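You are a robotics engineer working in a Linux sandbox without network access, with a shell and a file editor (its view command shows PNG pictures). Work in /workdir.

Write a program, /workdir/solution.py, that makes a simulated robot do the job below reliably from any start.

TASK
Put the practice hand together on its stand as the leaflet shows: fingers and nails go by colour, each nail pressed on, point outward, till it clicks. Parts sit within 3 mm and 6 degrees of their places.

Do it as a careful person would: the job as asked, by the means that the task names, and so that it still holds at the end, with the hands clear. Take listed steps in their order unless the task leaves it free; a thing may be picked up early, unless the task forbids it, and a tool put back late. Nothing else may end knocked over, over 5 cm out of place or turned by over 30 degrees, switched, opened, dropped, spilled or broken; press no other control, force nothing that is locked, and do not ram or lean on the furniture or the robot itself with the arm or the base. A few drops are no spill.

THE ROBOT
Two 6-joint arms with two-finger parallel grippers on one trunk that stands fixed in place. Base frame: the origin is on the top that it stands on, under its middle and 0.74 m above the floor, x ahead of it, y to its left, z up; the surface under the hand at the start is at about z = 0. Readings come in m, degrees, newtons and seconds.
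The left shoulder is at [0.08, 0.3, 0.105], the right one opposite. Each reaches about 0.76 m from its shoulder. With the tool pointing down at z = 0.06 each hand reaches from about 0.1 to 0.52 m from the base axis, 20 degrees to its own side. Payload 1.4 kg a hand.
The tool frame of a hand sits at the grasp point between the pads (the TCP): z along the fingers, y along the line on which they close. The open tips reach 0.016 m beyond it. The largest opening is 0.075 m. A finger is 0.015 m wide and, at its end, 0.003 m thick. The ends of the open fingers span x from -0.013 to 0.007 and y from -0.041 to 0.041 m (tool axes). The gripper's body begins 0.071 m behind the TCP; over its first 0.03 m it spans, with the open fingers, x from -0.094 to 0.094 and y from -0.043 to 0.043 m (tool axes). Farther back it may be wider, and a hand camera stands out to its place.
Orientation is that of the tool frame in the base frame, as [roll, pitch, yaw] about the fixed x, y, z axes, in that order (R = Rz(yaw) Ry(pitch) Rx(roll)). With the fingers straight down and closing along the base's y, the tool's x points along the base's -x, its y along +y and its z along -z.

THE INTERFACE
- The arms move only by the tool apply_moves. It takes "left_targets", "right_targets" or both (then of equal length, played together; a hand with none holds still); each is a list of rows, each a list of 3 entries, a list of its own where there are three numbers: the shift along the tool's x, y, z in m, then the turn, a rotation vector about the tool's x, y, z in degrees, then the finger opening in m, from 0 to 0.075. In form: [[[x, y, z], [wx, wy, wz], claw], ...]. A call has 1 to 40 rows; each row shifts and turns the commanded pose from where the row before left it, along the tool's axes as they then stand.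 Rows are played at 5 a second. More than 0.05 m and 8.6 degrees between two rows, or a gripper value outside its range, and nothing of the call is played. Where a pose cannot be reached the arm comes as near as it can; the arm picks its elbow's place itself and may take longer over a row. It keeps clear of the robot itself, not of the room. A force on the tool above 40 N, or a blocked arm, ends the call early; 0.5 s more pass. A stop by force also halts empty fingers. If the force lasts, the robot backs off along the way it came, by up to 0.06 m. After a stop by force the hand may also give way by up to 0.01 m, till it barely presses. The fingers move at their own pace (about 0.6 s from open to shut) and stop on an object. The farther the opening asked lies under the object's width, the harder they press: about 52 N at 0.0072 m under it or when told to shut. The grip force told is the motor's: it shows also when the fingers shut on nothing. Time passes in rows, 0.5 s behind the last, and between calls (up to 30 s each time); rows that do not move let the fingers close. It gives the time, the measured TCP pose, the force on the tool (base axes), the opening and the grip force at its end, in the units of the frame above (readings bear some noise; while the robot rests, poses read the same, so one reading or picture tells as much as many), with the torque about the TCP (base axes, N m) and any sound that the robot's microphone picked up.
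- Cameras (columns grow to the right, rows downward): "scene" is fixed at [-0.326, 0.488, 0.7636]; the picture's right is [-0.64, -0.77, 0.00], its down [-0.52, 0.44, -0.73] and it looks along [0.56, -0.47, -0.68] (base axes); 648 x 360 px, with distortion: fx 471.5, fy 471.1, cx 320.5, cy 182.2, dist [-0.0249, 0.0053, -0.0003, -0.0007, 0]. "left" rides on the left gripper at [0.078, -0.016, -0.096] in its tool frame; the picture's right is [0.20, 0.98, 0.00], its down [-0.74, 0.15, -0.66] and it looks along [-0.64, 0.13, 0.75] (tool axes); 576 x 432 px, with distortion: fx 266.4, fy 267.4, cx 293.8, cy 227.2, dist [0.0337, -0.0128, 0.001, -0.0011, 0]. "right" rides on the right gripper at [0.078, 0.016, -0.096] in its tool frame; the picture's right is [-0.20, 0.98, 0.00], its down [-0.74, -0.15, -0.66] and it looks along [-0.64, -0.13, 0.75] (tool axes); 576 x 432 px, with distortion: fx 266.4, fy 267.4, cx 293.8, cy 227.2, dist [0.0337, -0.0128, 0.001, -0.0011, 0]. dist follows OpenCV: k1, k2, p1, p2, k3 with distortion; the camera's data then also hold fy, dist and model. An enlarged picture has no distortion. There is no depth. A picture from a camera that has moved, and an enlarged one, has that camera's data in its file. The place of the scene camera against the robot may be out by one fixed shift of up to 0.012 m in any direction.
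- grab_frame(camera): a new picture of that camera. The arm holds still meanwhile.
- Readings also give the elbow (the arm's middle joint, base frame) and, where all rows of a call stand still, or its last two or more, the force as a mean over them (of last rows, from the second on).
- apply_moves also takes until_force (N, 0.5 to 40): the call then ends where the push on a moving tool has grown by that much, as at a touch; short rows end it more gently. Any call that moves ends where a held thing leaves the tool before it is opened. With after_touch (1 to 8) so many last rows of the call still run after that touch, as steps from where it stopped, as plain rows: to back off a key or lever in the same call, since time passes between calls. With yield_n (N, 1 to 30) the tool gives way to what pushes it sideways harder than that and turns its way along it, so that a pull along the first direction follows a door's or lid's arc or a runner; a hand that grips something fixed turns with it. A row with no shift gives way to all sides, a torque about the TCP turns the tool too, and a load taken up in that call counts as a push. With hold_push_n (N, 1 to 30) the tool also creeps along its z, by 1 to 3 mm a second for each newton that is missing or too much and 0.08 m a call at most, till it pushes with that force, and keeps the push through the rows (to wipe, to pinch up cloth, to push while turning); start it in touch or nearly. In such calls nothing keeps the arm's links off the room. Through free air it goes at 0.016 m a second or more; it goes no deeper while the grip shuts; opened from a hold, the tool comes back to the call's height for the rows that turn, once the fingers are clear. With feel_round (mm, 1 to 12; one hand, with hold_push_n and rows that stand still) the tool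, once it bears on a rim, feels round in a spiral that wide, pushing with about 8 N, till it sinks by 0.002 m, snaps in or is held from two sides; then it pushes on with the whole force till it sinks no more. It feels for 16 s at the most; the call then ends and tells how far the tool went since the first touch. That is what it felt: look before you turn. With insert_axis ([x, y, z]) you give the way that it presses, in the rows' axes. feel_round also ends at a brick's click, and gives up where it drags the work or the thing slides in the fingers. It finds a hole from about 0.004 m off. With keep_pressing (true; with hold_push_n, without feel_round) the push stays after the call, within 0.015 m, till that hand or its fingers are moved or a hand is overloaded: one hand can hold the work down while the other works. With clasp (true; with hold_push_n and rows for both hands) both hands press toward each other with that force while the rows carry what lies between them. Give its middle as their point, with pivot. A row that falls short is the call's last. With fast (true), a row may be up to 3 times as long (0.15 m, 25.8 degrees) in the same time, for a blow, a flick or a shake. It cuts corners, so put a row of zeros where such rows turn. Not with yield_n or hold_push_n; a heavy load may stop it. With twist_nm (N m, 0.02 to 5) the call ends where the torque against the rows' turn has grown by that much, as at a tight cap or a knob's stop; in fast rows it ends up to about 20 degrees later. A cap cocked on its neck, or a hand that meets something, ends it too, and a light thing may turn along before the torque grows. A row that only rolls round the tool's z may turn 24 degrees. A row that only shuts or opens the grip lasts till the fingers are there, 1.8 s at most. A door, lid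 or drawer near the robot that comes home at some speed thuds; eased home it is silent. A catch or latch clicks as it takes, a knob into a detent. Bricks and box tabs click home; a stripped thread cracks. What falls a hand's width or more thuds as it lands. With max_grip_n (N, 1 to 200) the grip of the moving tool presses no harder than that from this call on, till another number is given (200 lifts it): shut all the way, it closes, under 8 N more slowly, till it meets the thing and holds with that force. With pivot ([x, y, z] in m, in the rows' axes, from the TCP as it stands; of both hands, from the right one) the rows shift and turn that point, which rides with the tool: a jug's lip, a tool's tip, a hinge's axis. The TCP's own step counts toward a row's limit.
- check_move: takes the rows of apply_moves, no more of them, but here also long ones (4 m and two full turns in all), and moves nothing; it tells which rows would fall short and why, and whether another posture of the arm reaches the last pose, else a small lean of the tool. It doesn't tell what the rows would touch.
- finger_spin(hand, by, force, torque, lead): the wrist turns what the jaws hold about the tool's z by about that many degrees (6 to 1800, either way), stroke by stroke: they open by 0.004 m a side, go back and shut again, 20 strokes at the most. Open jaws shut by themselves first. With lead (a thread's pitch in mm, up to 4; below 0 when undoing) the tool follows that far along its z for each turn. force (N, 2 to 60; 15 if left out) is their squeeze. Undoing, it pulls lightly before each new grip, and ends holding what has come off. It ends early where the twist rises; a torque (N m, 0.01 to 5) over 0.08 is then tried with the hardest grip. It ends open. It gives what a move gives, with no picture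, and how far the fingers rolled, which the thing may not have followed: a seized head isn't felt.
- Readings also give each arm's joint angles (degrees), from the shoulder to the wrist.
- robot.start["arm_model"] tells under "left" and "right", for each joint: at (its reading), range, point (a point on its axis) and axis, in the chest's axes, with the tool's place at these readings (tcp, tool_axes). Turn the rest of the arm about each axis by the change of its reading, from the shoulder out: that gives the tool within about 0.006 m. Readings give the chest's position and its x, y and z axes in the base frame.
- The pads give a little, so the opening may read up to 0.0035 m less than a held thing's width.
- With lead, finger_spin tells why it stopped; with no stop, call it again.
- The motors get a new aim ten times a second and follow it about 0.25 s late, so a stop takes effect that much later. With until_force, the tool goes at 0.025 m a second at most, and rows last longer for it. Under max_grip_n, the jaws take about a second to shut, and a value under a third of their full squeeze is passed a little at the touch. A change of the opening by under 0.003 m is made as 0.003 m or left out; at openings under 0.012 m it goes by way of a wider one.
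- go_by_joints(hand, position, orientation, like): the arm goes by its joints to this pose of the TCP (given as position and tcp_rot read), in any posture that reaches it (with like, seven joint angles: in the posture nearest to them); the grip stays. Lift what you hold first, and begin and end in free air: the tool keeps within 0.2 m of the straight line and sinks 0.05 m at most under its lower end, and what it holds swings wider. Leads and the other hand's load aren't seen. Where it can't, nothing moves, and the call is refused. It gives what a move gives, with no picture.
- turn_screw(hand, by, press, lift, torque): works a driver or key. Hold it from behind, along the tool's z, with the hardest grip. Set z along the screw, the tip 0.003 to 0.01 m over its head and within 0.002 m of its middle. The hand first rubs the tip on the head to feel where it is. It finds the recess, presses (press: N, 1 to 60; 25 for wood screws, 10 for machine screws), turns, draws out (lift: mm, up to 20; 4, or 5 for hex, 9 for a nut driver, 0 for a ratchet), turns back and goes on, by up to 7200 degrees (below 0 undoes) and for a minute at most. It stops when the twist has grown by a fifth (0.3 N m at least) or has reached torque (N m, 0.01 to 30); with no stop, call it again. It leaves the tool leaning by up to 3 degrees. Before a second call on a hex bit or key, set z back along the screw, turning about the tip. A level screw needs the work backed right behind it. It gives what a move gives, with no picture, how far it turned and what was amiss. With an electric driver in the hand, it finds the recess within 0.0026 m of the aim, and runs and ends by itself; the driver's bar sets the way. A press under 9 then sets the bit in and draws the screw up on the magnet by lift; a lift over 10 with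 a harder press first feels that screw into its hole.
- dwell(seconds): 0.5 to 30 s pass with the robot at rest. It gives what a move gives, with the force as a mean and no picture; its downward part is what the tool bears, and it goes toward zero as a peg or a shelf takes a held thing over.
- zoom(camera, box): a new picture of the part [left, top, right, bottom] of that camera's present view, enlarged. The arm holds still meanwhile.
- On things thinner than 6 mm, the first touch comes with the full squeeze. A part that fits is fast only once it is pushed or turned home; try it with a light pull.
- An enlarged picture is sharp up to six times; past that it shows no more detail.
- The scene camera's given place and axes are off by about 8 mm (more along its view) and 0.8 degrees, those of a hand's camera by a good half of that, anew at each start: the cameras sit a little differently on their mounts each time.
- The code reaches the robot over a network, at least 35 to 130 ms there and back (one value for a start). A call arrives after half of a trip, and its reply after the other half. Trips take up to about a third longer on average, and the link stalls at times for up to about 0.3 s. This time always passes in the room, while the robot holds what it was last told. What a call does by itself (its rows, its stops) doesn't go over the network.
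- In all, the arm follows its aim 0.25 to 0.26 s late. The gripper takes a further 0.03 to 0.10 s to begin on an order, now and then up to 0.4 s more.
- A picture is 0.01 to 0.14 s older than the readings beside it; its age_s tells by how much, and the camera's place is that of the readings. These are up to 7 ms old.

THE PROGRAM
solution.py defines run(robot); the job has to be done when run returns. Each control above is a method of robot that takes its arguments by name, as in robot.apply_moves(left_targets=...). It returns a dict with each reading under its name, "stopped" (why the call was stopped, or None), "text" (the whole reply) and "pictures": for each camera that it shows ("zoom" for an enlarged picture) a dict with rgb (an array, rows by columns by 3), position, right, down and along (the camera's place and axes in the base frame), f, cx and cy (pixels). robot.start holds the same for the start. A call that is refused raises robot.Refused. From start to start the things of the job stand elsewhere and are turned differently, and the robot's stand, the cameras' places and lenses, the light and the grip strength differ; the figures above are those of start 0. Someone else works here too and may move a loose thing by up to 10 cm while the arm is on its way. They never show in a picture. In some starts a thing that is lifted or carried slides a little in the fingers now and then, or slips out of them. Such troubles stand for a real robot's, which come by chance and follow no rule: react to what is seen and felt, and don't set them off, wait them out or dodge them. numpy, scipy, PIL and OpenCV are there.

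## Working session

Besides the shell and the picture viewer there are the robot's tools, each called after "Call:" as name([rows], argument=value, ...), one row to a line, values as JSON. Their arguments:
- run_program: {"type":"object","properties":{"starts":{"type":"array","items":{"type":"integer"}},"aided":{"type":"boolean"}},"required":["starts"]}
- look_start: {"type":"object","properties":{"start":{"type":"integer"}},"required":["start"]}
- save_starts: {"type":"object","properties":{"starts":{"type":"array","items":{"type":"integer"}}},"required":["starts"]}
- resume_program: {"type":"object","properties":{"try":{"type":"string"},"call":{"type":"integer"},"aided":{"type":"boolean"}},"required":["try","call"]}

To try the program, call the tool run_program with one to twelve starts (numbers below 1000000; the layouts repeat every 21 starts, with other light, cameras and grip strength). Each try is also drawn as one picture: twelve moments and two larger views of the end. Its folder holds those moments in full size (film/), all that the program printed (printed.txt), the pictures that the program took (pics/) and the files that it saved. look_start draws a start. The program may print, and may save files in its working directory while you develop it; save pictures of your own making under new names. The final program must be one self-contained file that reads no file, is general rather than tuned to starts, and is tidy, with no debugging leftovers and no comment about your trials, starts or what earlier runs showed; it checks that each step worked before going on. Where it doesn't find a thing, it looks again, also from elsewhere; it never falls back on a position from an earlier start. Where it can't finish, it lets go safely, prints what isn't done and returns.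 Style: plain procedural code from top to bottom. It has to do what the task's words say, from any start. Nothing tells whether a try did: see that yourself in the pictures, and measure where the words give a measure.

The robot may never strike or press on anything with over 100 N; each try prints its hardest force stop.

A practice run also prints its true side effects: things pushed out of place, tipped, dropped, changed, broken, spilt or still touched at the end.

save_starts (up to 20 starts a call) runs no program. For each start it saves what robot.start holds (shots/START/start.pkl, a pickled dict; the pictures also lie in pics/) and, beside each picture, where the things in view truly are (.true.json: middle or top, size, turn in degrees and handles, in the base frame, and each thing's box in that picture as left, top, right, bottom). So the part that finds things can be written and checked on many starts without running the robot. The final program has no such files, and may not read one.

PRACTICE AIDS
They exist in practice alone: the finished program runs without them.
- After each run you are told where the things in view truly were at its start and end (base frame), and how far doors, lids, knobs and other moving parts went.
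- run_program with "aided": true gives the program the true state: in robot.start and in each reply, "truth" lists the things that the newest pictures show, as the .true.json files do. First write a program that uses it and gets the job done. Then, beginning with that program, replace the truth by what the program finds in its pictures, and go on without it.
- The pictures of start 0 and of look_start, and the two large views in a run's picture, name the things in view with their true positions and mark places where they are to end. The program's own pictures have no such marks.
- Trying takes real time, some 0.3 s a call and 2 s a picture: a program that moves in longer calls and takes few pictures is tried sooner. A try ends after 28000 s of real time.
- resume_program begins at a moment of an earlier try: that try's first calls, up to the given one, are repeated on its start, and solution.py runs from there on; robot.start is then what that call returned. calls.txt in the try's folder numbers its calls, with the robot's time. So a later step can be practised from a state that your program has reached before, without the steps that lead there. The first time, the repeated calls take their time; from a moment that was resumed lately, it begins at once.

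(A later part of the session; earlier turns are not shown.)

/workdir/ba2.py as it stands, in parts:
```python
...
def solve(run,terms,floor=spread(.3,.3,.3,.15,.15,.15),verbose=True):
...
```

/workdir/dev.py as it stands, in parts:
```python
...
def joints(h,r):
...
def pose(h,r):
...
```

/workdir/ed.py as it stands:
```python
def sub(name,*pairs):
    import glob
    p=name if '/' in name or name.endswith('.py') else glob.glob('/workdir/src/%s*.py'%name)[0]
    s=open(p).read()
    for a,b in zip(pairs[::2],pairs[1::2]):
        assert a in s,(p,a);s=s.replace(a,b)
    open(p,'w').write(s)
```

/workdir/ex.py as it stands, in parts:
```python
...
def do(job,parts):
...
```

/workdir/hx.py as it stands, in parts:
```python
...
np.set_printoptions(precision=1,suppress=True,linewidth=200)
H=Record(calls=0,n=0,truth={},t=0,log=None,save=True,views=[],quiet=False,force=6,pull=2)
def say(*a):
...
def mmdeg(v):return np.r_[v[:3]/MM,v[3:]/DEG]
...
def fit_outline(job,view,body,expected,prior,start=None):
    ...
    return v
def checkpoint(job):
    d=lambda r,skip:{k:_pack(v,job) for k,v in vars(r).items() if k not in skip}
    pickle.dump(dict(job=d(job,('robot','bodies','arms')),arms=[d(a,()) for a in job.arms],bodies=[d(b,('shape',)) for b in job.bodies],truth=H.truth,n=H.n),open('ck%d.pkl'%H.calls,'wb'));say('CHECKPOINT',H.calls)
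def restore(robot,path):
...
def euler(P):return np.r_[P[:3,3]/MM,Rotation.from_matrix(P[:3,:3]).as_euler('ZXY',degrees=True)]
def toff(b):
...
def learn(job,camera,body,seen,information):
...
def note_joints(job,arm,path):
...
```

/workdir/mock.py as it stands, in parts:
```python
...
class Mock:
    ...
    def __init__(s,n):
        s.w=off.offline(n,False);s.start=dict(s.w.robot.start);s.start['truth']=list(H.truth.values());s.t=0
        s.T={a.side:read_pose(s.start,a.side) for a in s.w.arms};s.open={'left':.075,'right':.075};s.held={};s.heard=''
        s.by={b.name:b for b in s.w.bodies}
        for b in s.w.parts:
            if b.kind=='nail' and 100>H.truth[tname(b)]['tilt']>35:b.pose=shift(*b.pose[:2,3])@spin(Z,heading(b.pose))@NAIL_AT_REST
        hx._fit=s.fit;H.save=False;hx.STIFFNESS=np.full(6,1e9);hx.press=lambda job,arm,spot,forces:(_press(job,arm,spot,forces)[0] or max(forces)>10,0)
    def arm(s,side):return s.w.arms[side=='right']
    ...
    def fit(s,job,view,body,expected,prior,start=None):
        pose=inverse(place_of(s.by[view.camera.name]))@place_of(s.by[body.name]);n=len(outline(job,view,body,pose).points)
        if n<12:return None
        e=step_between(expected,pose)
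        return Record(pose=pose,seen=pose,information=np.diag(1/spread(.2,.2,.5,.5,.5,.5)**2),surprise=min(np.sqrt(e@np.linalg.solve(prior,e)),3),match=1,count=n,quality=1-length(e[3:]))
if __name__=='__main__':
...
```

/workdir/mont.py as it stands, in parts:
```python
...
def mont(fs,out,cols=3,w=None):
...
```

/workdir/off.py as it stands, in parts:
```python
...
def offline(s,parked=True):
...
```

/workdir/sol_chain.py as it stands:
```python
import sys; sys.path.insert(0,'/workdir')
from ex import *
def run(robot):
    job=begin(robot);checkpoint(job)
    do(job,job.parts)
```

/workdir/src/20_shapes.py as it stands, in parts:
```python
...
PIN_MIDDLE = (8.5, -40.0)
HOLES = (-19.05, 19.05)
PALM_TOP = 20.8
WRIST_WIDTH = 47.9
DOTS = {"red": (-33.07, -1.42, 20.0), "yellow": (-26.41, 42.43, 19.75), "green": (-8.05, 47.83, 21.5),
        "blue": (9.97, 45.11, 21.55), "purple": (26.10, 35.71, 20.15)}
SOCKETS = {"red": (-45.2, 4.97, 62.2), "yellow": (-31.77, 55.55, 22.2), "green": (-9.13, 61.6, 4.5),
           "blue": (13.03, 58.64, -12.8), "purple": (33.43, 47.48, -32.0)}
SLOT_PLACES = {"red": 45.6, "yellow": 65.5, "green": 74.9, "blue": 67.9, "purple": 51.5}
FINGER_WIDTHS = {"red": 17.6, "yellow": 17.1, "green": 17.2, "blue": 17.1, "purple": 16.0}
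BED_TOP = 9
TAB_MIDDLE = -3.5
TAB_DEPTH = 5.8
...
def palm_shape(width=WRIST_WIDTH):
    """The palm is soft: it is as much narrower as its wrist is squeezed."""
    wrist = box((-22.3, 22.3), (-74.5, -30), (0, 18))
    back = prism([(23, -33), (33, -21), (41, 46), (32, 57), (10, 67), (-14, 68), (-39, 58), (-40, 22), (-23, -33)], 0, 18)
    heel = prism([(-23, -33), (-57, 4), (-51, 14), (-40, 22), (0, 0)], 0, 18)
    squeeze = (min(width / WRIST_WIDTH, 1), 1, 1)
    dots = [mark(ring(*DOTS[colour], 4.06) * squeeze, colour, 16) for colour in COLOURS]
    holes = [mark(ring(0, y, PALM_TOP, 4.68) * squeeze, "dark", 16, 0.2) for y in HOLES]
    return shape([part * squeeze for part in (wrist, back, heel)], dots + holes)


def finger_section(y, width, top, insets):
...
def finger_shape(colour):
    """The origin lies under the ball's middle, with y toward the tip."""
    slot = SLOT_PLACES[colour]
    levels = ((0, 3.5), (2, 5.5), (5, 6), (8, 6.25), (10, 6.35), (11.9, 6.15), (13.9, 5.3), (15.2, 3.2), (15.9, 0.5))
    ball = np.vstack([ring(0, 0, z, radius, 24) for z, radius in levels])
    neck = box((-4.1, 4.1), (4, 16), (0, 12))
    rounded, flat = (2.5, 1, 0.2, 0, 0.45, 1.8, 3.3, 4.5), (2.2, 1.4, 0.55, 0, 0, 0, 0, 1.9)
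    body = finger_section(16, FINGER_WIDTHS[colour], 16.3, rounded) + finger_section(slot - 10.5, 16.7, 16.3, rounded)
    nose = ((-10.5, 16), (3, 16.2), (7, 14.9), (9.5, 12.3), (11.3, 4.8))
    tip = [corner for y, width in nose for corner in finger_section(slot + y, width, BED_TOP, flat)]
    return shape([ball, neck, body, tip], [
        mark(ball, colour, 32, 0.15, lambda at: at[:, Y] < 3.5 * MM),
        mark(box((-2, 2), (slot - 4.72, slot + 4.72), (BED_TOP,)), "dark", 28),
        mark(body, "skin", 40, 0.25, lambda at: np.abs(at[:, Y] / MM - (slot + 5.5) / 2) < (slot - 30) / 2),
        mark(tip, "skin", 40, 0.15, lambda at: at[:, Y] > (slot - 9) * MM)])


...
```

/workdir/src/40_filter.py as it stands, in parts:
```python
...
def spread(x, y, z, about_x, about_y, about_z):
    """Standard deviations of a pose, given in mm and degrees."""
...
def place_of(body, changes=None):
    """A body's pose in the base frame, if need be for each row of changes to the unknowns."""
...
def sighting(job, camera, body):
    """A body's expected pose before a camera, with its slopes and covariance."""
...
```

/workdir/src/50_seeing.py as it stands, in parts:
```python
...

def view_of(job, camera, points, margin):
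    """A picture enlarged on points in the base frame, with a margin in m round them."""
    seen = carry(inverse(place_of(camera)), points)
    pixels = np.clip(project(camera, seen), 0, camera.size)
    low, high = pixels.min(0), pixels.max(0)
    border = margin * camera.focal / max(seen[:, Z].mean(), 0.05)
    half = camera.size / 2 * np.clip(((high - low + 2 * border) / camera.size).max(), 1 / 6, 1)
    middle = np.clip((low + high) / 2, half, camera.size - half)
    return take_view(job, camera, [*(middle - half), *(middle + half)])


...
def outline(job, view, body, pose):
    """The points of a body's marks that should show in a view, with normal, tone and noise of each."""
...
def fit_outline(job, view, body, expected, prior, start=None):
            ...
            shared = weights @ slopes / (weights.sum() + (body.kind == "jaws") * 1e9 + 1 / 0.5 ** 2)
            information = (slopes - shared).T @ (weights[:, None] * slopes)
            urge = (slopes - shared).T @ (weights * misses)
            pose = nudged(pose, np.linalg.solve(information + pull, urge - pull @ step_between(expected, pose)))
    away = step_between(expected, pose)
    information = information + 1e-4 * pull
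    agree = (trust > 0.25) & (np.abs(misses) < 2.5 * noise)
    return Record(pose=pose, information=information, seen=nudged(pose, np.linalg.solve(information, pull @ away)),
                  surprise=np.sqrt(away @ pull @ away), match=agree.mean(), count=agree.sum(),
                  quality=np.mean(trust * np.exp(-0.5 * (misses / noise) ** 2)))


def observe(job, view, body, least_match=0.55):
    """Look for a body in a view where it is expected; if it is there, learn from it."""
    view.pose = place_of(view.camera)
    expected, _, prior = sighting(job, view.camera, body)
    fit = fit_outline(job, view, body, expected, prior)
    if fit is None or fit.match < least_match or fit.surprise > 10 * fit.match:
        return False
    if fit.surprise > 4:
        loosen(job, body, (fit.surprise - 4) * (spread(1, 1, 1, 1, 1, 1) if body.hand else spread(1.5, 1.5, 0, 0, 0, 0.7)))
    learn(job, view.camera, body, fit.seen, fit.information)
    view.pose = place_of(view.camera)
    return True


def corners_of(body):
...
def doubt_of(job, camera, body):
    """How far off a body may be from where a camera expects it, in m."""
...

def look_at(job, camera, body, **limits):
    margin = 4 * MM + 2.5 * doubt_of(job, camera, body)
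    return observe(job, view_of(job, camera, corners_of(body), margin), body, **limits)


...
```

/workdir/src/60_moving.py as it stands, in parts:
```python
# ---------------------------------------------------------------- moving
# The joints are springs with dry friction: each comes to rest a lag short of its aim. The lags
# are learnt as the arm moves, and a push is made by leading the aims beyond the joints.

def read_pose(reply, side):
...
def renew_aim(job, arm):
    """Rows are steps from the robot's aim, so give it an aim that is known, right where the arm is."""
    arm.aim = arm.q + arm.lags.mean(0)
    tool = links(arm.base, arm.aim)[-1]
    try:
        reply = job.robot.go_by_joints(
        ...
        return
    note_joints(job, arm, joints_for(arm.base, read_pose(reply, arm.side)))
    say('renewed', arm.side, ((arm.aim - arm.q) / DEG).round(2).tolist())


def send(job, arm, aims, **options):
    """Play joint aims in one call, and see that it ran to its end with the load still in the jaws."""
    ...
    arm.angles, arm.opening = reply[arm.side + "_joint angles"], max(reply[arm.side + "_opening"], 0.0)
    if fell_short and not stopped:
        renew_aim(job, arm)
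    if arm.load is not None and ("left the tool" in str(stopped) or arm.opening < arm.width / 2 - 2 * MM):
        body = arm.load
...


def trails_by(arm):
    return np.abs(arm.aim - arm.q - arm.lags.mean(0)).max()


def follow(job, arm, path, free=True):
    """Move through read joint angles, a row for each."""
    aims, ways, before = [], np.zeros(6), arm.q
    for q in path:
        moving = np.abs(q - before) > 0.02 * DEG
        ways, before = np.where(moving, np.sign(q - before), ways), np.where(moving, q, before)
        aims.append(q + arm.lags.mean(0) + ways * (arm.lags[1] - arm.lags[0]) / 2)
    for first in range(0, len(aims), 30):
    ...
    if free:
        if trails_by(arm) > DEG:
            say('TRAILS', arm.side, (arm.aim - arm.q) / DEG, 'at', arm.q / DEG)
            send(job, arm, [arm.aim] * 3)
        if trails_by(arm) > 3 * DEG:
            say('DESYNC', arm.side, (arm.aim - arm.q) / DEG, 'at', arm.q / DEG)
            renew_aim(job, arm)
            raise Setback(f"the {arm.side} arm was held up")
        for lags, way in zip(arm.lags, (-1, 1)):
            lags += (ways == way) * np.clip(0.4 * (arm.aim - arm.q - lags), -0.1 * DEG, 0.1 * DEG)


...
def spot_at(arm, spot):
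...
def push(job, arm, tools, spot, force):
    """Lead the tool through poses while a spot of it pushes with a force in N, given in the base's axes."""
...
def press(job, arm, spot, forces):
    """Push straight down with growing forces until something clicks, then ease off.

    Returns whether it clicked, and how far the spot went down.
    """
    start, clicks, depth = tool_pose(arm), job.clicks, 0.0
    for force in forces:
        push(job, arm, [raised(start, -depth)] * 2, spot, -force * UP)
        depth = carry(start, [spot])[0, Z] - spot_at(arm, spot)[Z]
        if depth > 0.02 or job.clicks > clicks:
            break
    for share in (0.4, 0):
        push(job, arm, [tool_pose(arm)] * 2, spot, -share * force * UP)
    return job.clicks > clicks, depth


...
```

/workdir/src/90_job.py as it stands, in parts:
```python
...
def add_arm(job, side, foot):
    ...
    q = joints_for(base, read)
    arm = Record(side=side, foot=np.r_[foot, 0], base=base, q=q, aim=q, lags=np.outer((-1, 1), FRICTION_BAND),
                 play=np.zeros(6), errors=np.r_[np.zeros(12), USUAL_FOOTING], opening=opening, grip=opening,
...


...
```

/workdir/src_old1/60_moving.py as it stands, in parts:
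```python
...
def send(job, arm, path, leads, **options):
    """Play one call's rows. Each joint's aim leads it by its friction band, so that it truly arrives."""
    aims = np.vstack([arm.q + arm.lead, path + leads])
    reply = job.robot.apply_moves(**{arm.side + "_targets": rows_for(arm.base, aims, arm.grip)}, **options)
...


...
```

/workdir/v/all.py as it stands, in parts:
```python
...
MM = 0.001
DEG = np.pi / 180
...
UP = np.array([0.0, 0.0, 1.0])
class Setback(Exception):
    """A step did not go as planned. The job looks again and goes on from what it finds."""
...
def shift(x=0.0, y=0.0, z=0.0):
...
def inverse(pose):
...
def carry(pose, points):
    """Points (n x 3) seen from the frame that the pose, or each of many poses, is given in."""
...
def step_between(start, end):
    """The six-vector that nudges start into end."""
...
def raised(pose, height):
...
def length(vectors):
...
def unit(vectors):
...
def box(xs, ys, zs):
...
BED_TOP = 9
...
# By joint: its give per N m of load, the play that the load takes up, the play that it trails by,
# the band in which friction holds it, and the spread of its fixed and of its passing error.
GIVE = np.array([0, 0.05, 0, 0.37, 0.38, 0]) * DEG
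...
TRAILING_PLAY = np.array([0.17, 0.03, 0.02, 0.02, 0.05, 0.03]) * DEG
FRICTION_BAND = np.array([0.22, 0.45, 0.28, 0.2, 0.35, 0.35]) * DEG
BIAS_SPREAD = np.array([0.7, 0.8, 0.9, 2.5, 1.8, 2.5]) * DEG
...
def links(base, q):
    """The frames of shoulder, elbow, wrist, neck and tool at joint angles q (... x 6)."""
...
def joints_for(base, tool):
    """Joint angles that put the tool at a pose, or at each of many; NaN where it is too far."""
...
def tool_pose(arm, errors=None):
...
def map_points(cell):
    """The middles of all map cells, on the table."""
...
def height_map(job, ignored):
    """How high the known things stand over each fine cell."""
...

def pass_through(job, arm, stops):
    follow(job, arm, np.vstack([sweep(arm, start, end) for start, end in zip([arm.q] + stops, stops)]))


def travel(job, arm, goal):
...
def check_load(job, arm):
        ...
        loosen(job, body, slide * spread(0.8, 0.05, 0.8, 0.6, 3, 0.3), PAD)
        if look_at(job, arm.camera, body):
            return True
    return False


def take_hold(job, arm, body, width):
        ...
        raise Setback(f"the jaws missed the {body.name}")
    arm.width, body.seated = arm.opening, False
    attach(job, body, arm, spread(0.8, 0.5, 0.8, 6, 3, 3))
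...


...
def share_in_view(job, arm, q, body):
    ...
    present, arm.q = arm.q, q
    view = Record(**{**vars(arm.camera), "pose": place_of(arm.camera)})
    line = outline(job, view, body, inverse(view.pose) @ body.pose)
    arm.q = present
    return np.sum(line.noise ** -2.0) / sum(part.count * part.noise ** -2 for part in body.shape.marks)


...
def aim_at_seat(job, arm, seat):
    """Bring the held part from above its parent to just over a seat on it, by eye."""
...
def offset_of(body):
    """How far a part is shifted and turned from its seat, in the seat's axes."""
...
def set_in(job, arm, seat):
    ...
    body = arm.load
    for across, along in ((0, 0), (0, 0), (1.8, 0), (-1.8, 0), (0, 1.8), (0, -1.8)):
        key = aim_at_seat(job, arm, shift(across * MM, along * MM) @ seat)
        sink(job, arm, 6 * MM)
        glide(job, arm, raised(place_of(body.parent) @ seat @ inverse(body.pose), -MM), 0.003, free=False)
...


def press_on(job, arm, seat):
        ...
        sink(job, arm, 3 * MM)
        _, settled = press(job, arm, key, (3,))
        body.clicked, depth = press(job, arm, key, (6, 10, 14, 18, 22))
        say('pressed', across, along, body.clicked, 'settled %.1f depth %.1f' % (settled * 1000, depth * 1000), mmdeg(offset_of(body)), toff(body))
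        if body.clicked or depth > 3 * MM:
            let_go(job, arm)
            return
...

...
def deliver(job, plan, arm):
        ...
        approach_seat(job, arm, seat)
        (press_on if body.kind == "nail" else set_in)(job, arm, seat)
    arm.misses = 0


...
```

View /workdir/start0/pics/000_scene.png

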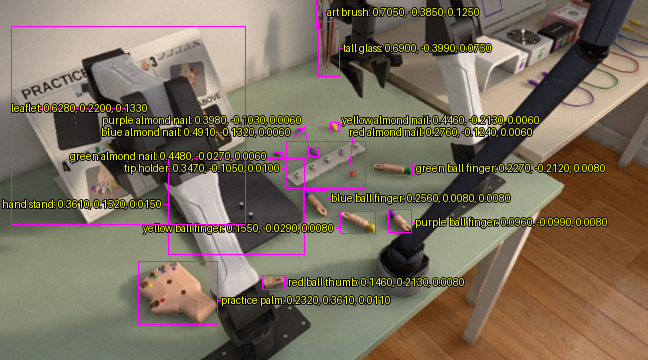

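```bash
cd /workdir && cat r_fing.py; tail -5 v/r2f.txt; tail -5 v/r2p.txt; cat r2.py | head -40; cat > t6.py <<'E'
from off import *
im=[]
for L in (1,2,4,6,7,14,15,16,9,13,17,0):
    job=offline(L);h=height_map(job,())
    o=np.clip(h/.025,0,1)*200+(h>0)*50;o=np.dstack([o]*3).astype(np.uint8)
    P=map_points(FINE)
    for a in job.arms:
        d=length(P-a.foot);o[np.abs(d-.64)<.001]=(0,0,255);o[np.abs(d-.76)<.001]=(0,255,255)
    o=np.ascontiguousarray(o[100:,:][::-1,::-1]);cv2.putText(o,str(L),(10,40),0,1.4,(0,255,0),2);im.append(o)
    print(L,'palm',euler(job.palm.pose)[[0,1,3]],'stand',euler(job.stand.pose)[[0,1,3]])
from mont import mont
mont(im,'v/a.png',4,440)
E
python3 t6.py
```

```text
from refine import *
V=loadviews('runs/014*/f*.pkl','finger');print(len(V))
ZS=np.array([0,.08,.25,.5,.7,.85,.95,1]);ZB=np.array([0,2,5,8,10,12,14,15.3,16])
def make(x,name,fast=False):
    i=COLOURS.index(name.split()[0]);slot=x[i];wb=x[5+i];ws,top,bed,sw,sl,wt,tipl=x[10:17];ins=x[17:25];tin=x[25:33];rad=x[33:42];nose=x[42:46]
    sec=lambda y,w,t,I:[(s*(w/2-d),y,t*z) for z,d in zip(ZS,I) for s in(-1,1)]
    ball=np.vstack([ring(0,0,z*x[46]/16,r,24) for z,r in zip(ZB,rad)])
    body=sec(16,wb,top,ins)+sec(slot-10.5,ws,top,ins)
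    tip=[c for y,w in ((slot-10.5,wt),(slot+3,nose[0]),(slot+7,nose[1]),(slot+9.5,nose[2]),(slot+tipl,nose[3])) for c in sec(y,w,bed,tin)]
    M=[mark(ball,name.split()[0],32,.15,lambda at:at[:,Y]<3.5*MM),mark(box((-sw,sw),(slot-sl,slot+sl),(bed,)),'dark',28),
       mark(body,'skin',40,.25,lambda at:np.abs(at[:,Y]/MM-(slot+5.5)/2)<(slot-30)/2),mark(tip,'skin',40,.25,lambda at:at[:,Y]>(slot-9)*MM)]
    return Record(marks=M) if fast else shape([ball,box((-4.1,4.1),(4,14),(0,12)),body,tip],M)
x0=np.r_[45.6,65.6,74.6,67.6,51.6,17.4,17,17.4,16.8,16,15.6,16,11.5,2.1,4.8,15.5,11,[2.5,.8,0,0,.2,1.2,2.8,4.5],[2,.7,0,0,0,.2,.8,2],[3.5,4.6,5.7,6.3,6.4,5.9,4.6,2.9,.5],15.3,13.8,9.8,4.4,16]
sd=np.r_[[1]*17,[1.5]*16,[1]*9,[2]*4,1]
x,shp=refine(V,make,x0,sd,lambda x:[(x[:5].mean()+x[16]+x[37]-78.4)*5,x[20]*20,x[28]*20,(x[11]+x[46]-32)*3])
print(x[:5],x[5:10],x[10:17],x[17:25],x[25:33],x[33:42],x[42:],sep='\n')
d=np.array([step_between(v.rel0,v.rel) for v in V]);print(mmdeg(d.mean(0)),mmdeg(d.std(0)))
show(V[1::4][:12],shp,'v/a.png')
[2.21 1.   0.21 0.02 0.33 1.29 2.95 4.86]
[ 1.78  1.13  0.38 -0.05  0.   -0.14  0.13  2.06]
[5.24 5.75 6.11 6.24 6.36 6.2  5.42 3.59 0.5 ]
[16.08 15.07 12.51  5.66 16.02  8.85]
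moved [0.01, -0.05, -0.03, 0.0, 0.0, -0.03] [0.33, 0.3, 0.28, 0.06, 0.08, 0.1]
 [-0.01  0.08  0.34]
 [-0.01  0.06  0.39]
 [ 0.06  0.11  0.37]
 [ 0.04  0.05  0.49]]
moved [-0.03, 0.0, -0.01, -0.04, -0.02, -0.02] [0.28, 0.29, 0.27, 0.08, 0.06, 0.07]
from refine import *
def views(kind,step=1):
    V=[Record(**d) for d in pickle.load(open('v/views31.pkl','rb')) if kind in d['name']][::step]
    for v in V:v.image=cv2.GaussianBlur(cv2.imread(v.file)[:,:,::-1].astype(np.float32)/255,(0,0),.7);v.rel0=v.rel.copy()
    return V
def report(V):d=np.array([step_between(v.rel0,v.rel) for v in V]);print('moved',mmdeg(d.mean(0)).round(2).tolist(),mmdeg(d.std(0)).round(2).tolist())
np.set_printoptions(precision=2)
SD=spread(.5,.5,.5,.2,.2,.2)
if sys.argv[1]=='palm':
    V=views('palm');print(len(V))
    def make(x,name,fast=False):
        M=[mark(ring(*x[3*i:3*i+3],x[15]),c,16) for i,c in enumerate(COLOURS)]+[mark(ring(0,s*x[16],x[17+(s>0)],x[19]),'dark',16,.2) for s in(-1,1)]
        return Record(marks=M,solids=palm_shape().solids if not fast else None)
    x0=np.r_[np.ravel([DOTS[c] for c in COLOURS]),4.06,19.05,20.8,20.8,4.68]
    x,shp=refine(V,make,x0,np.full(len(x0),1.5),posesd=SD,reaches=(1.5,1,.6,.5));print(x[:15].reshape(5,3),x[15:],(x-x0)[:15].reshape(5,3));report(V)
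else:
    V=views('finger',2);print(len(V))
    ZS=np.array([0,.08,.25,.5,.7,.85,.95,1]);ZB=np.array([0,2,5,8,10,11.9,13.9,15.2,15.9])
    def make(x,name,fast=False):
        i=COLOURS.index(name.split()[0]);slot=x[i];wb=x[5+i];ws,top,bed,sw,sl,wt,tipl=x[10:17];ins=x[17:25];tin=x[25:33];rad=x[33:42];nose=x[42:46]
        sec=lambda y,w,t,I:[(s*(w/2-d),y,t*z) for z,d in zip(ZS,I) for s in(-1,1)]
        ball=np.vstack([ring(0,0,z*x[46]/15.9,r,24) for z,r in zip(ZB,rad)])
        body=sec(16,wb,top,ins)+sec(slot-10.5,ws,top,ins)
        tip=[c for y,w in ((slot-10.5,wt),(slot+3,nose[0]),(slot+7,nose[1]),(slot+9.5,nose[2]),(slot+tipl,nose[3])) for c in sec(y,w,bed,tin)]
        M=[mark(ball,name.split()[0],32,.15,lambda at:at[:,Y]<3.5*MM),mark(box((-sw,sw),(slot-sl,slot+sl),(x[47],)),'dark',28),
           mark(body,'skin',40,.25,lambda at:np.abs(at[:,Y]/MM-(slot+5.5)/2)<(slot-30)/2),mark(tip,'skin',40,.25,lambda at:at[:,Y]>(slot-9)*MM)]
        return Record(marks=M) if fast else shape([ball,box((-4.1,4.1),(4,14),(0,12)),body,tip],M)
    x0=np.r_[45.6,65.5,74.9,67.9,51.5,17.6,17.1,17.2,17.1,16,16.7,16.3,9,2,4.72,16,11.3,[2.5,1,.2,0,.45,1.8,3.3,4.5],[2.2,1.4,.55,0,0,0,0,1.9],[3.5,5.5,6,6.25,6.35,6.15,5.3,3.2,.5],16.2,14.9,12.3,4.8,15.9,9]
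    sd=np.r_[[1]*17,[.7]*16,[.5]*9,[1]*4,1,1]
    x,shp=refine(V,make,x0,sd,lambda x:[x[20]*20,x[28]*20],posesd=SD,reaches=(1.2,.8,.5))
    print(x[:5],x[5:10],x[10:17],x[17:25],x[25:33],x[33:42],x[42:],sep='\n');report(V)
1 palm [719.5  83.1  -6. ] stand [508. -66.   9.]
2 palm [ 746.5 -125.7   49. ] stand [494. -21.  -3.]
4 palm [ 749.9   94.5 -128. ] stand [511.  15.   4.]
6 palm [738.9   5.2  46. ] stand [498. -61.   1.]
7 palm [ 714.  -35. -162.] stand [480. -54.  -1.]
14 palm [ 747.2   82.4 -125. ] stand [493. -23.  -0.]
15 palm [747.3  47.3 115. ] stand [488. -37.   5.]
16 palm [754.7 -79.3 -65. ] stand [492. -23.   1.]
9 palm [538.5 359.5 -67. ] stand [376. 197.  40.]
13 missing tip holder
13 palm [218.1  31.8  67. ] stand [ 364. -204.  133.]
17 missing tip holder
17 palm [250.4  -6.3 -39. ] stand [ 398. -196.  134.]
0 palm [236.6 354.7 -76. ] stand [361. 152. -92.]
```

View /workdir/v/a.png

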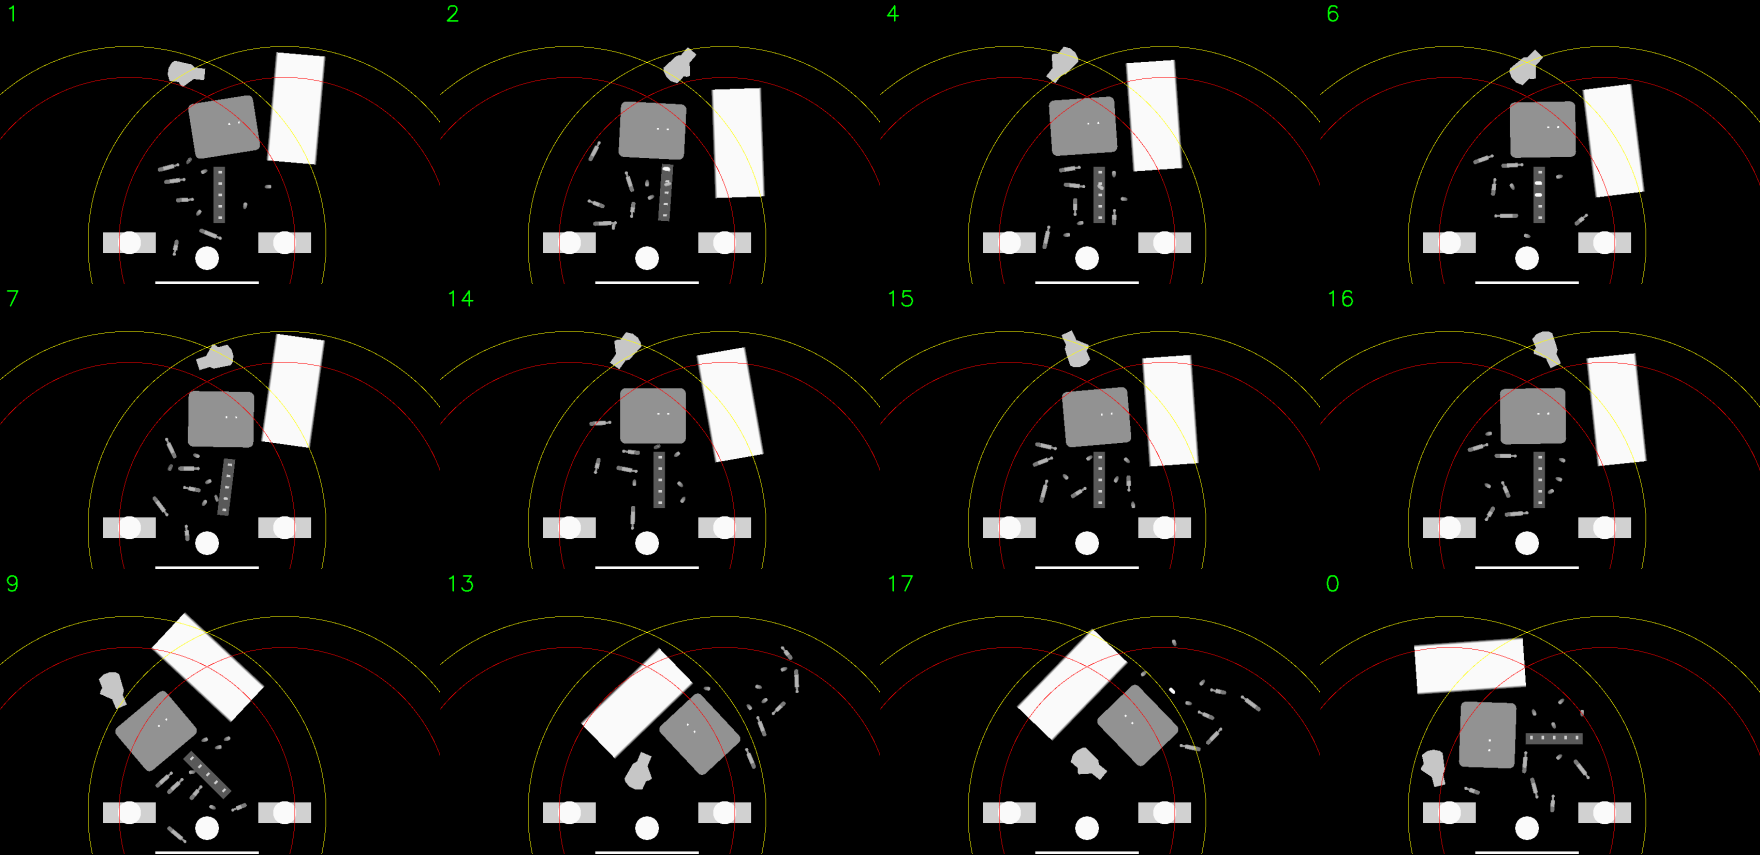

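```bash
cd /workdir && cp -r src src_033 && cp sol_chain.py solution.py && cat > t6.py <<'E'
from ed import sub
sub('20','HOLES = (-19.05, 19.05)\nPALM_TOP = 20.8','HOLES = (-19.1, 19.1)\nPALM_TOP = 21.1',
'''DOTS = {"red": (-33.07, -1.42, 20.0), "yellow": (-26.41, 42.43, 19.75), "green": (-8.05, 47.83, 21.5),
        "blue": (9.97, 45.11, 21.55), "purple": (26.10, 35.71, 20.15)}''',
'''DOTS = {"red": (-33.14, -1.46, 20.35), "yellow": (-26.42, 42.51, 20.1), "green": (-8.06, 47.89, 21.9),
        "blue": (10.03, 45.22, 21.9), "purple": (26.14, 35.76, 20.65)}''',
'{"red": 45.6, "yellow": 65.5, "green": 74.9, "blue": 67.9, "purple": 51.5}','{"red": 46.0, "yellow": 66.1, "green": 75.3, "blue": 68.25, "purple": 52.0}',
'{"red": 17.6, "yellow": 17.1, "green": 17.2, "blue": 17.1, "purple": 16.0}','{"red": 17.8, "yellow": 17.3, "green": 17.3, "blue": 17.15, "purple": 16.4}',
'BED_TOP = 9\n','BED_TOP = 9.15\n','PALM_TOP, 4.68','PALM_TOP, 4.5',
'((0, 3.5), (2, 5.5), (5, 6), (8, 6.25), (10, 6.35), (11.9, 6.15), (13.9, 5.3), (15.2, 3.2), (15.9, 0.5))',
'((0, 5.2), (2, 5.75), (5, 6.1), (8, 6.25), (10, 6.35), (12, 6.2), (14, 5.4), (15.3, 3.6), (16, 0.5))',
'(2.5, 1, 0.2, 0, 0.45, 1.8, 3.3, 4.5), (2.2, 1.4, 0.55, 0, 0, 0, 0, 1.9)','(2.2, 1, 0.2, 0, 0.33, 1.3, 2.95, 4.85), (1.8, 1.15, 0.4, 0, 0, 0, 0.13, 2.05)',
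'FINGER_WIDTHS[colour], 16.3, rounded) + finger_section(slot - 10.5, 16.7, 16.3, rounded)','FINGER_WIDTHS[colour], 15.35, rounded) + finger_section(slot - 10.5, 16.9, 15.35, rounded)',
'((-10.5, 16), (3, 16.2), (7, 14.9), (9.5, 12.3), (11.3, 4.8))','((-10.5, 16.05), (3, 16.1), (7, 15.05), (9.5, 12.5), (11.1, 5.65))',
'box((-2, 2), (slot - 4.72, slot + 4.72), (BED_TOP,))','box((-1.95, 1.95), (slot - 4.75, slot + 4.75), (BED_TOP - 0.3,))')
sub('30','''# the band in which friction holds it, and the spread of its fixed and of its passing error.''','''# how far its aim usually leads it, the band round that in which friction holds it, and the spread
# of its fixed and of its passing error.''',
'FRICTION_BAND = np.array([0.22, 0.45, 0.28, 0.2, 0.35, 0.35]) * DEG','USUAL_LEAD = np.array([0, -0.1, -0.3, 0.2, 0, 0]) * DEG\nFRICTION_BAND = np.array([0.2, 0.55, 0.33, 0.3, 0.37, 0.29]) * DEG')
sub('90','aim=q, lags=np.outer((-1, 1), FRICTION_BAND),','aim=q, lead=USUAL_LEAD, band=FRICTION_BAND, adrift=True,')
sub('60','''# The joints are springs with dry friction: each comes to rest a lag short of its aim. The lags
# are learnt as the arm moves, and a push is made by leading the aims beyond the joints.''',
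'''# The joints are springs with dry friction: each comes to rest a little short of its aim. How much
# is learnt as the arm moves, and a push is made by leading the aims farther beyond the joints.''',
'''    arm.aim = arm.q + arm.lags.mean(0)
    tool = links(arm.base, arm.aim)[-1]
''','''    aim, arm.adrift = arm.q + USUAL_LEAD, False
    tool = links(arm.base, aim)[-1]
''',
'''        return
    note_joints(job, arm, joints_for(arm.base, read_pose(reply, arm.side)))
''','''        return
    arm.aim, arm.lead = aim, USUAL_LEAD
    note_joints(job, arm, joints_for(arm.base, read_pose(reply, arm.side)))
''',
'''    if fell_short and not stopped:
        renew_aim(job, arm)
''','''    for each in job.arms:
        each.adrift |= bool(stopped)
    if fell_short and not stopped:
        renew_aim(job, arm)
''',
'''def trails_by(arm):
    return np.abs(arm.aim - arm.q - arm.lags.mean(0)).max()
''','''def learn_friction(arm, turned, ways):
    """Fit the band in which friction holds each joint to where the joint has come to rest."""
    ways = np.where(ways != 0, ways, np.sign(turned) * (np.abs(turned) > 0.1 * DEG))
    lag = arm.aim - arm.q - arm.lead
    beyond = lag - np.where(ways != 0, ways * arm.band, np.clip(lag, -arm.band, arm.band))
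    gain = 0.6 if np.abs(turned).max() < 10 * DEG else 0.3
    arm.lead = arm.lead + np.where(ways != 0, gain, 1) * np.clip(beyond, -0.6 * DEG, 0.6 * DEG)
    arm.band = np.clip(arm.band + gain / 6 * ways * beyond, 0.6 * FRICTION_BAND, 1.6 * FRICTION_BAND)
''',
'''    aims, ways, before = [], np.zeros(6), arm.q
''','''    aims, ways, before, start = [], np.zeros(6), arm.q, arm.q
''',
'q + arm.lags.mean(0) + ways * (arm.lags[1] - arm.lags[0]) / 2','q + arm.lead + ways * arm.band',
'''        if trails_by(arm) > DEG:
            say('TRAILS', arm.side, (arm.aim - arm.q) / DEG, 'at', arm.q / DEG)
            send(job, arm, [arm.aim] * 3)
        if trails_by(arm) > 3 * DEG:
            say('DESYNC', arm.side, (arm.aim - arm.q) / DEG, 'at', arm.q / DEG)
            renew_aim(job, arm)
            raise Setback(f"the {arm.side} arm was held up")
        for lags, way in zip(arm.lags, (-1, 1)):
            lags += (ways == way) * np.clip(0.4 * (arm.aim - arm.q - lags), -0.1 * DEG, 0.1 * DEG)
''','''        miss = step_between(*links(arm.base, np.array([path[-1], arm.q]))[-1])
        H.misses.append(np.r_[np.abs(arm.q - start).max(), miss, arm.lead, arm.band])
        if length(miss[:3]) > 0.02 or length(miss[3:]) > 4 * DEG:
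            say('DESYNC', arm.side, mmdeg(miss), 'at', arm.q / DEG)
            renew_aim(job, arm)
            raise Setback(f"the {arm.side} arm was held up")
        learn_friction(arm, arm.q - start, ways)
''','arm.lags.mean(0)','arm.lead',
'''    Returns whether it clicked, and how far the spot went down.
    """
    start, clicks, depth = tool_pose(arm), job.clicks, 0.0
    for force in forces:
        push(job, arm, [raised(start, -depth)] * 2, spot, -force * UP)
        depth = carry(start, [spot])[0, Z] - spot_at(arm, spot)[Z]
        if depth > 0.02 or job.clicks > clicks:
            break
''','''    It also ends where the spot skids aside. Returns whether it clicked, and how the spot moved.
    """
    start, clicks, moved = tool_pose(arm), job.clicks, np.zeros(3)
    for force in forces:
        push(job, arm, [raised(start, moved[Z])] * 2, spot, -force * UP)
        moved = spot_at(arm, spot) - carry(start, [spot])[0]
        say(' force', force, moved * 1000)
        if moved[Z] < -0.02 or length(moved[:2]) > 4 * MM or job.clicks > clicks:
            break
''','return job.clicks > clicks, depth','return job.clicks > clicks, moved')
sub('70','''def pass_through(job, arm, stops):
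''','''def pass_through(job, arm, stops):
    if arm.adrift:
        renew_aim(job, arm)
''')
sub('hx.py',"H=Record(calls=0,","H=Record(misses=[],calls=0,","def checkpoint(job):\n","def checkpoint(job):\n    np.save('misses.npy',np.array(H.misses))\n")
sub('mock.py','or max(forces)>10,0)','or max(forces)>10,np.zeros(3))')
sub('50','''def view_of(job, camera, points, margin):''','''def view_of(job, camera, points, margin):''',
'''def observe(job, view, body, least_match=0.55):
    """Look for a body in a view where it is expected; if it is there, learn from it."""
    view.pose = place_of(view.camera)
    expected, _, prior = sighting(job, view.camera, body)
    fit = fit_outline(job, view, body, expected, prior)
    if fit is None or fit.match < least_match or fit.surprise > 10 * fit.match:
        return False
''','''def tempered(fit):
    """A fit's information, with the errors that no number of edge points averages out."""
    sight = unit(fit.middle)
    errors = np.diag(spread(0.1, 0.1, 0.1, 0.25, 0.25, 0.25))
    errors[:, :3] += np.cross(errors[:, 3:], fit.pose[:3, 3] - fit.middle)
    errors = np.vstack([errors, np.r_[0.006 * length(fit.middle) * sight, 0, 0, 0]])
    return np.linalg.solve(np.eye(6) + fit.information @ errors.T @ errors, fit.information)


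def observe(job, view, body, least_match=0.55):
    """Look for a body in a view where it is expected; if it is there, learn from it."""
    view.pose = place_of(view.camera)
    expected, _, prior = sighting(job, view.camera, body)
    fit = fit_outline(job, view, body, expected, prior)
    if fit is None or fit.match < least_match or fit.surprise > 10 * fit.match:
        return False
''','learn(job, view.camera, body, fit.seen, fit.information)\n    view.pose','learn(job, view.camera, body, fit.seen, tempered(fit))\n    view.pose',
'count=agree.sum(),\n','count=agree.sum(), middle=carry(pose, line.points).mean(0),\n',
'''    margin = 4 * MM + 2.5 * doubt_of(job, camera, body)
    return observe(job, view_of(job, camera, corners_of(body), margin), body, **limits)''',
'''    """Take a picture of those marks of a body that should show, and learn from it if they do."""
    marks = marks_in_view(job, camera, body).points
    points = carry(place_of(body), marks) if len(marks) >= 12 else corners_of(body)
    return observe(job, view_of(job, camera, points, 5 * MM + 3 * doubt_of(job, camera, body)), body, **limits)''',
'''def look_at(job, camera, body''','''def marks_in_view(job, camera, body):
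    view = Record(**{**vars(camera), "pose": place_of(camera)})
    return outline(job, view, body, inverse(view.pose) @ place_of(body))


def look_at(job, camera, body''')
sub('mock.py','match=1,','match=1,middle=pose[:3,3],')
sub('85','''    view = Record(**{**vars(arm.camera), "pose": place_of(arm.camera)})
    line = outline(job, view, body, inverse(view.pose) @ body.pose)
''','''    line = marks_in_view(job, arm.camera, body)
''',
'''        if look_at(job, arm.camera, body):
            return True
    return False
''','''        if look_at(job, arm.camera, body, least_match=0.6 + 0.025 * slide):
            return True
    return False
''',
'arm.width, body.seated = arm.opening, False','arm.width, arm.misses, body.seated = arm.opening, 0, False',
'''    for across, along in ((0, 0), (0, 0), (1.8, 0), (-1.8, 0), (0, 1.8), (0, -1.8)):
        key = aim_at_seat(job, arm, shift(across * MM, along * MM) @ seat)
''','''    inward = 0.7 * (body.kind == "finger")
    for across, along in ((0, 0), (0, -1.8), (0, 1.8), (1.8, 0), (-1.8, 0), (0, -3.6)):
        key = aim_at_seat(job, arm, seat @ shift(across * MM, (along - inward) * MM))
''',
'''        _, settled = press(job, arm, key, (3,))
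        body.clicked, depth = press(job, arm, key, (6, 10, 14, 18, 22))
        say('pressed', across, along, body.clicked, 'settled %.1f depth %.1f' % (settled * 1000, depth * 1000), mmdeg(offset_of(body)), toff(body))
        if body.clicked or depth > 3 * MM:
''','''        say('before', mmdeg(offset_of(body)), toff(body))
        body.clicked, moved = press(job, arm, key, (3, 6, 10, 14, 18, 22))
        say('pressed', across, along, body.clicked, moved * 1000, mmdeg(offset_of(body)), toff(body))
        if body.clicked or (length(offset_of(body)[:2]) < 2 * MM and offset_of(body)[Z] < 2 * MM):
''',
'''        (press_on if body.kind == "nail" else set_in)(job, arm, seat)
    arm.misses = 0
''','''        (press_on if body.kind == "nail" else set_in)(job, arm, seat)
''')
E
python3 t6.py && grep -n "lags" src/*.py *.py | head; grep -a "pressed" runs/033_start19/log.txt runs/033_start20/log.txt | cut -c1-200
```

```text
e1.py:9:    arm.aim = arm.q + arm.lags.mean(0)
e1.py:39:        if np.abs(arm.aim - arm.q - arm.lags.mean(0)).max() > 2.5 * DEG: say('DESYNC', arm.side, (arm.aim - arm.q) / DEG, 'at', arm.q / DEG)
e1.py:40:        arm.aim = arm.q + np.clip(arm.aim - arm.q, arm.lags[0] - 0.3 * DEG, arm.lags[1] + 0.3 * DEG)
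e1.py:41:        for lags, way in zip(arm.lags, (-1, 1)):
e1.py:42:            lags += (ways == way) * np.clip(0.4 * (arm.aim - arm.q - lags), -0.1 * DEG, 0.1 * DEG)
e1.py:50:        for lags, way in zip(arm.lags, (-1, 1)):
e1.py:51:            lags += (ways == way) * np.clip(0.4 * (arm.aim - arm.q - lags), -0.1 * DEG, 0.1 * DEG)
e1.py:54:    return np.abs(arm.aim - arm.q - arm.lags.mean(0)).max()
t6.py:19:sub('90','aim=q, lags=np.outer((-1, 1), FRICTION_BAND),','aim=q, lead=USUAL_LEAD, band=FRICTION_BAND, adrift=True,')
t6.py:20:sub('60','''# The joints are springs with dry friction: each comes to rest a lag short of its aim. The lags
runs/033_start19/log.txt:[878] pressed 0 0 False settled 0.2 depth 6.3 [-0.1  0.6  1.5  0.1 -0.6 -0.2] TRUE off [-0.5  0.2  3.   0. ] tilt 1
runs/033_start19/log.txt:[978] pressed 0 0 True settled 0.1 depth 6.9 [-0.3  0.2  0.4  0.6  0.  -0.1] TRUE off [ 0.  -0.1  2.   1. ] tilt 1
runs/033_start19/log.txt:[1049] pressed 0 0 False settled 3.1 depth 15.5 [-12.2   1.1  -2.5   0.7   3.4   0.1] TRUE off [-12.3  -0.6   1.    1. ] tilt 2
runs/033_start20/log.txt:[707] pressed 0 0 False settled 0.2 depth 1.8 [-0.6 -1.2  5.4  0.3  0.1  0.1] TRUE off [-1.  -0.8  7.  -1. ] tilt 5
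runs/033_start20/log.txt:[728] pressed 0 0 True settled 0.4 depth 7.3 [-0.5 -1.  -0.1  0.3  0.2  0. ] TRUE off [-0.2  0.6 -0.  -2. ] tilt 4
runs/033_start20/log.txt:[769] pressed 0 0 True settled 0.4 depth 7.5 [ 0.4 -1.5  0.5  0.3  0.6 -0.2] TRUE off [-0.3  0.3  2.   1. ] tilt 5
runs/033_start20/log.txt:[897] pressed 0 0 False settled 0.4 depth 11.4 [-15.   -3.2  -2.   -0.1   2.3  -0.3] TRUE off [-15.1  -3.    2.    0. ] tilt 15
```

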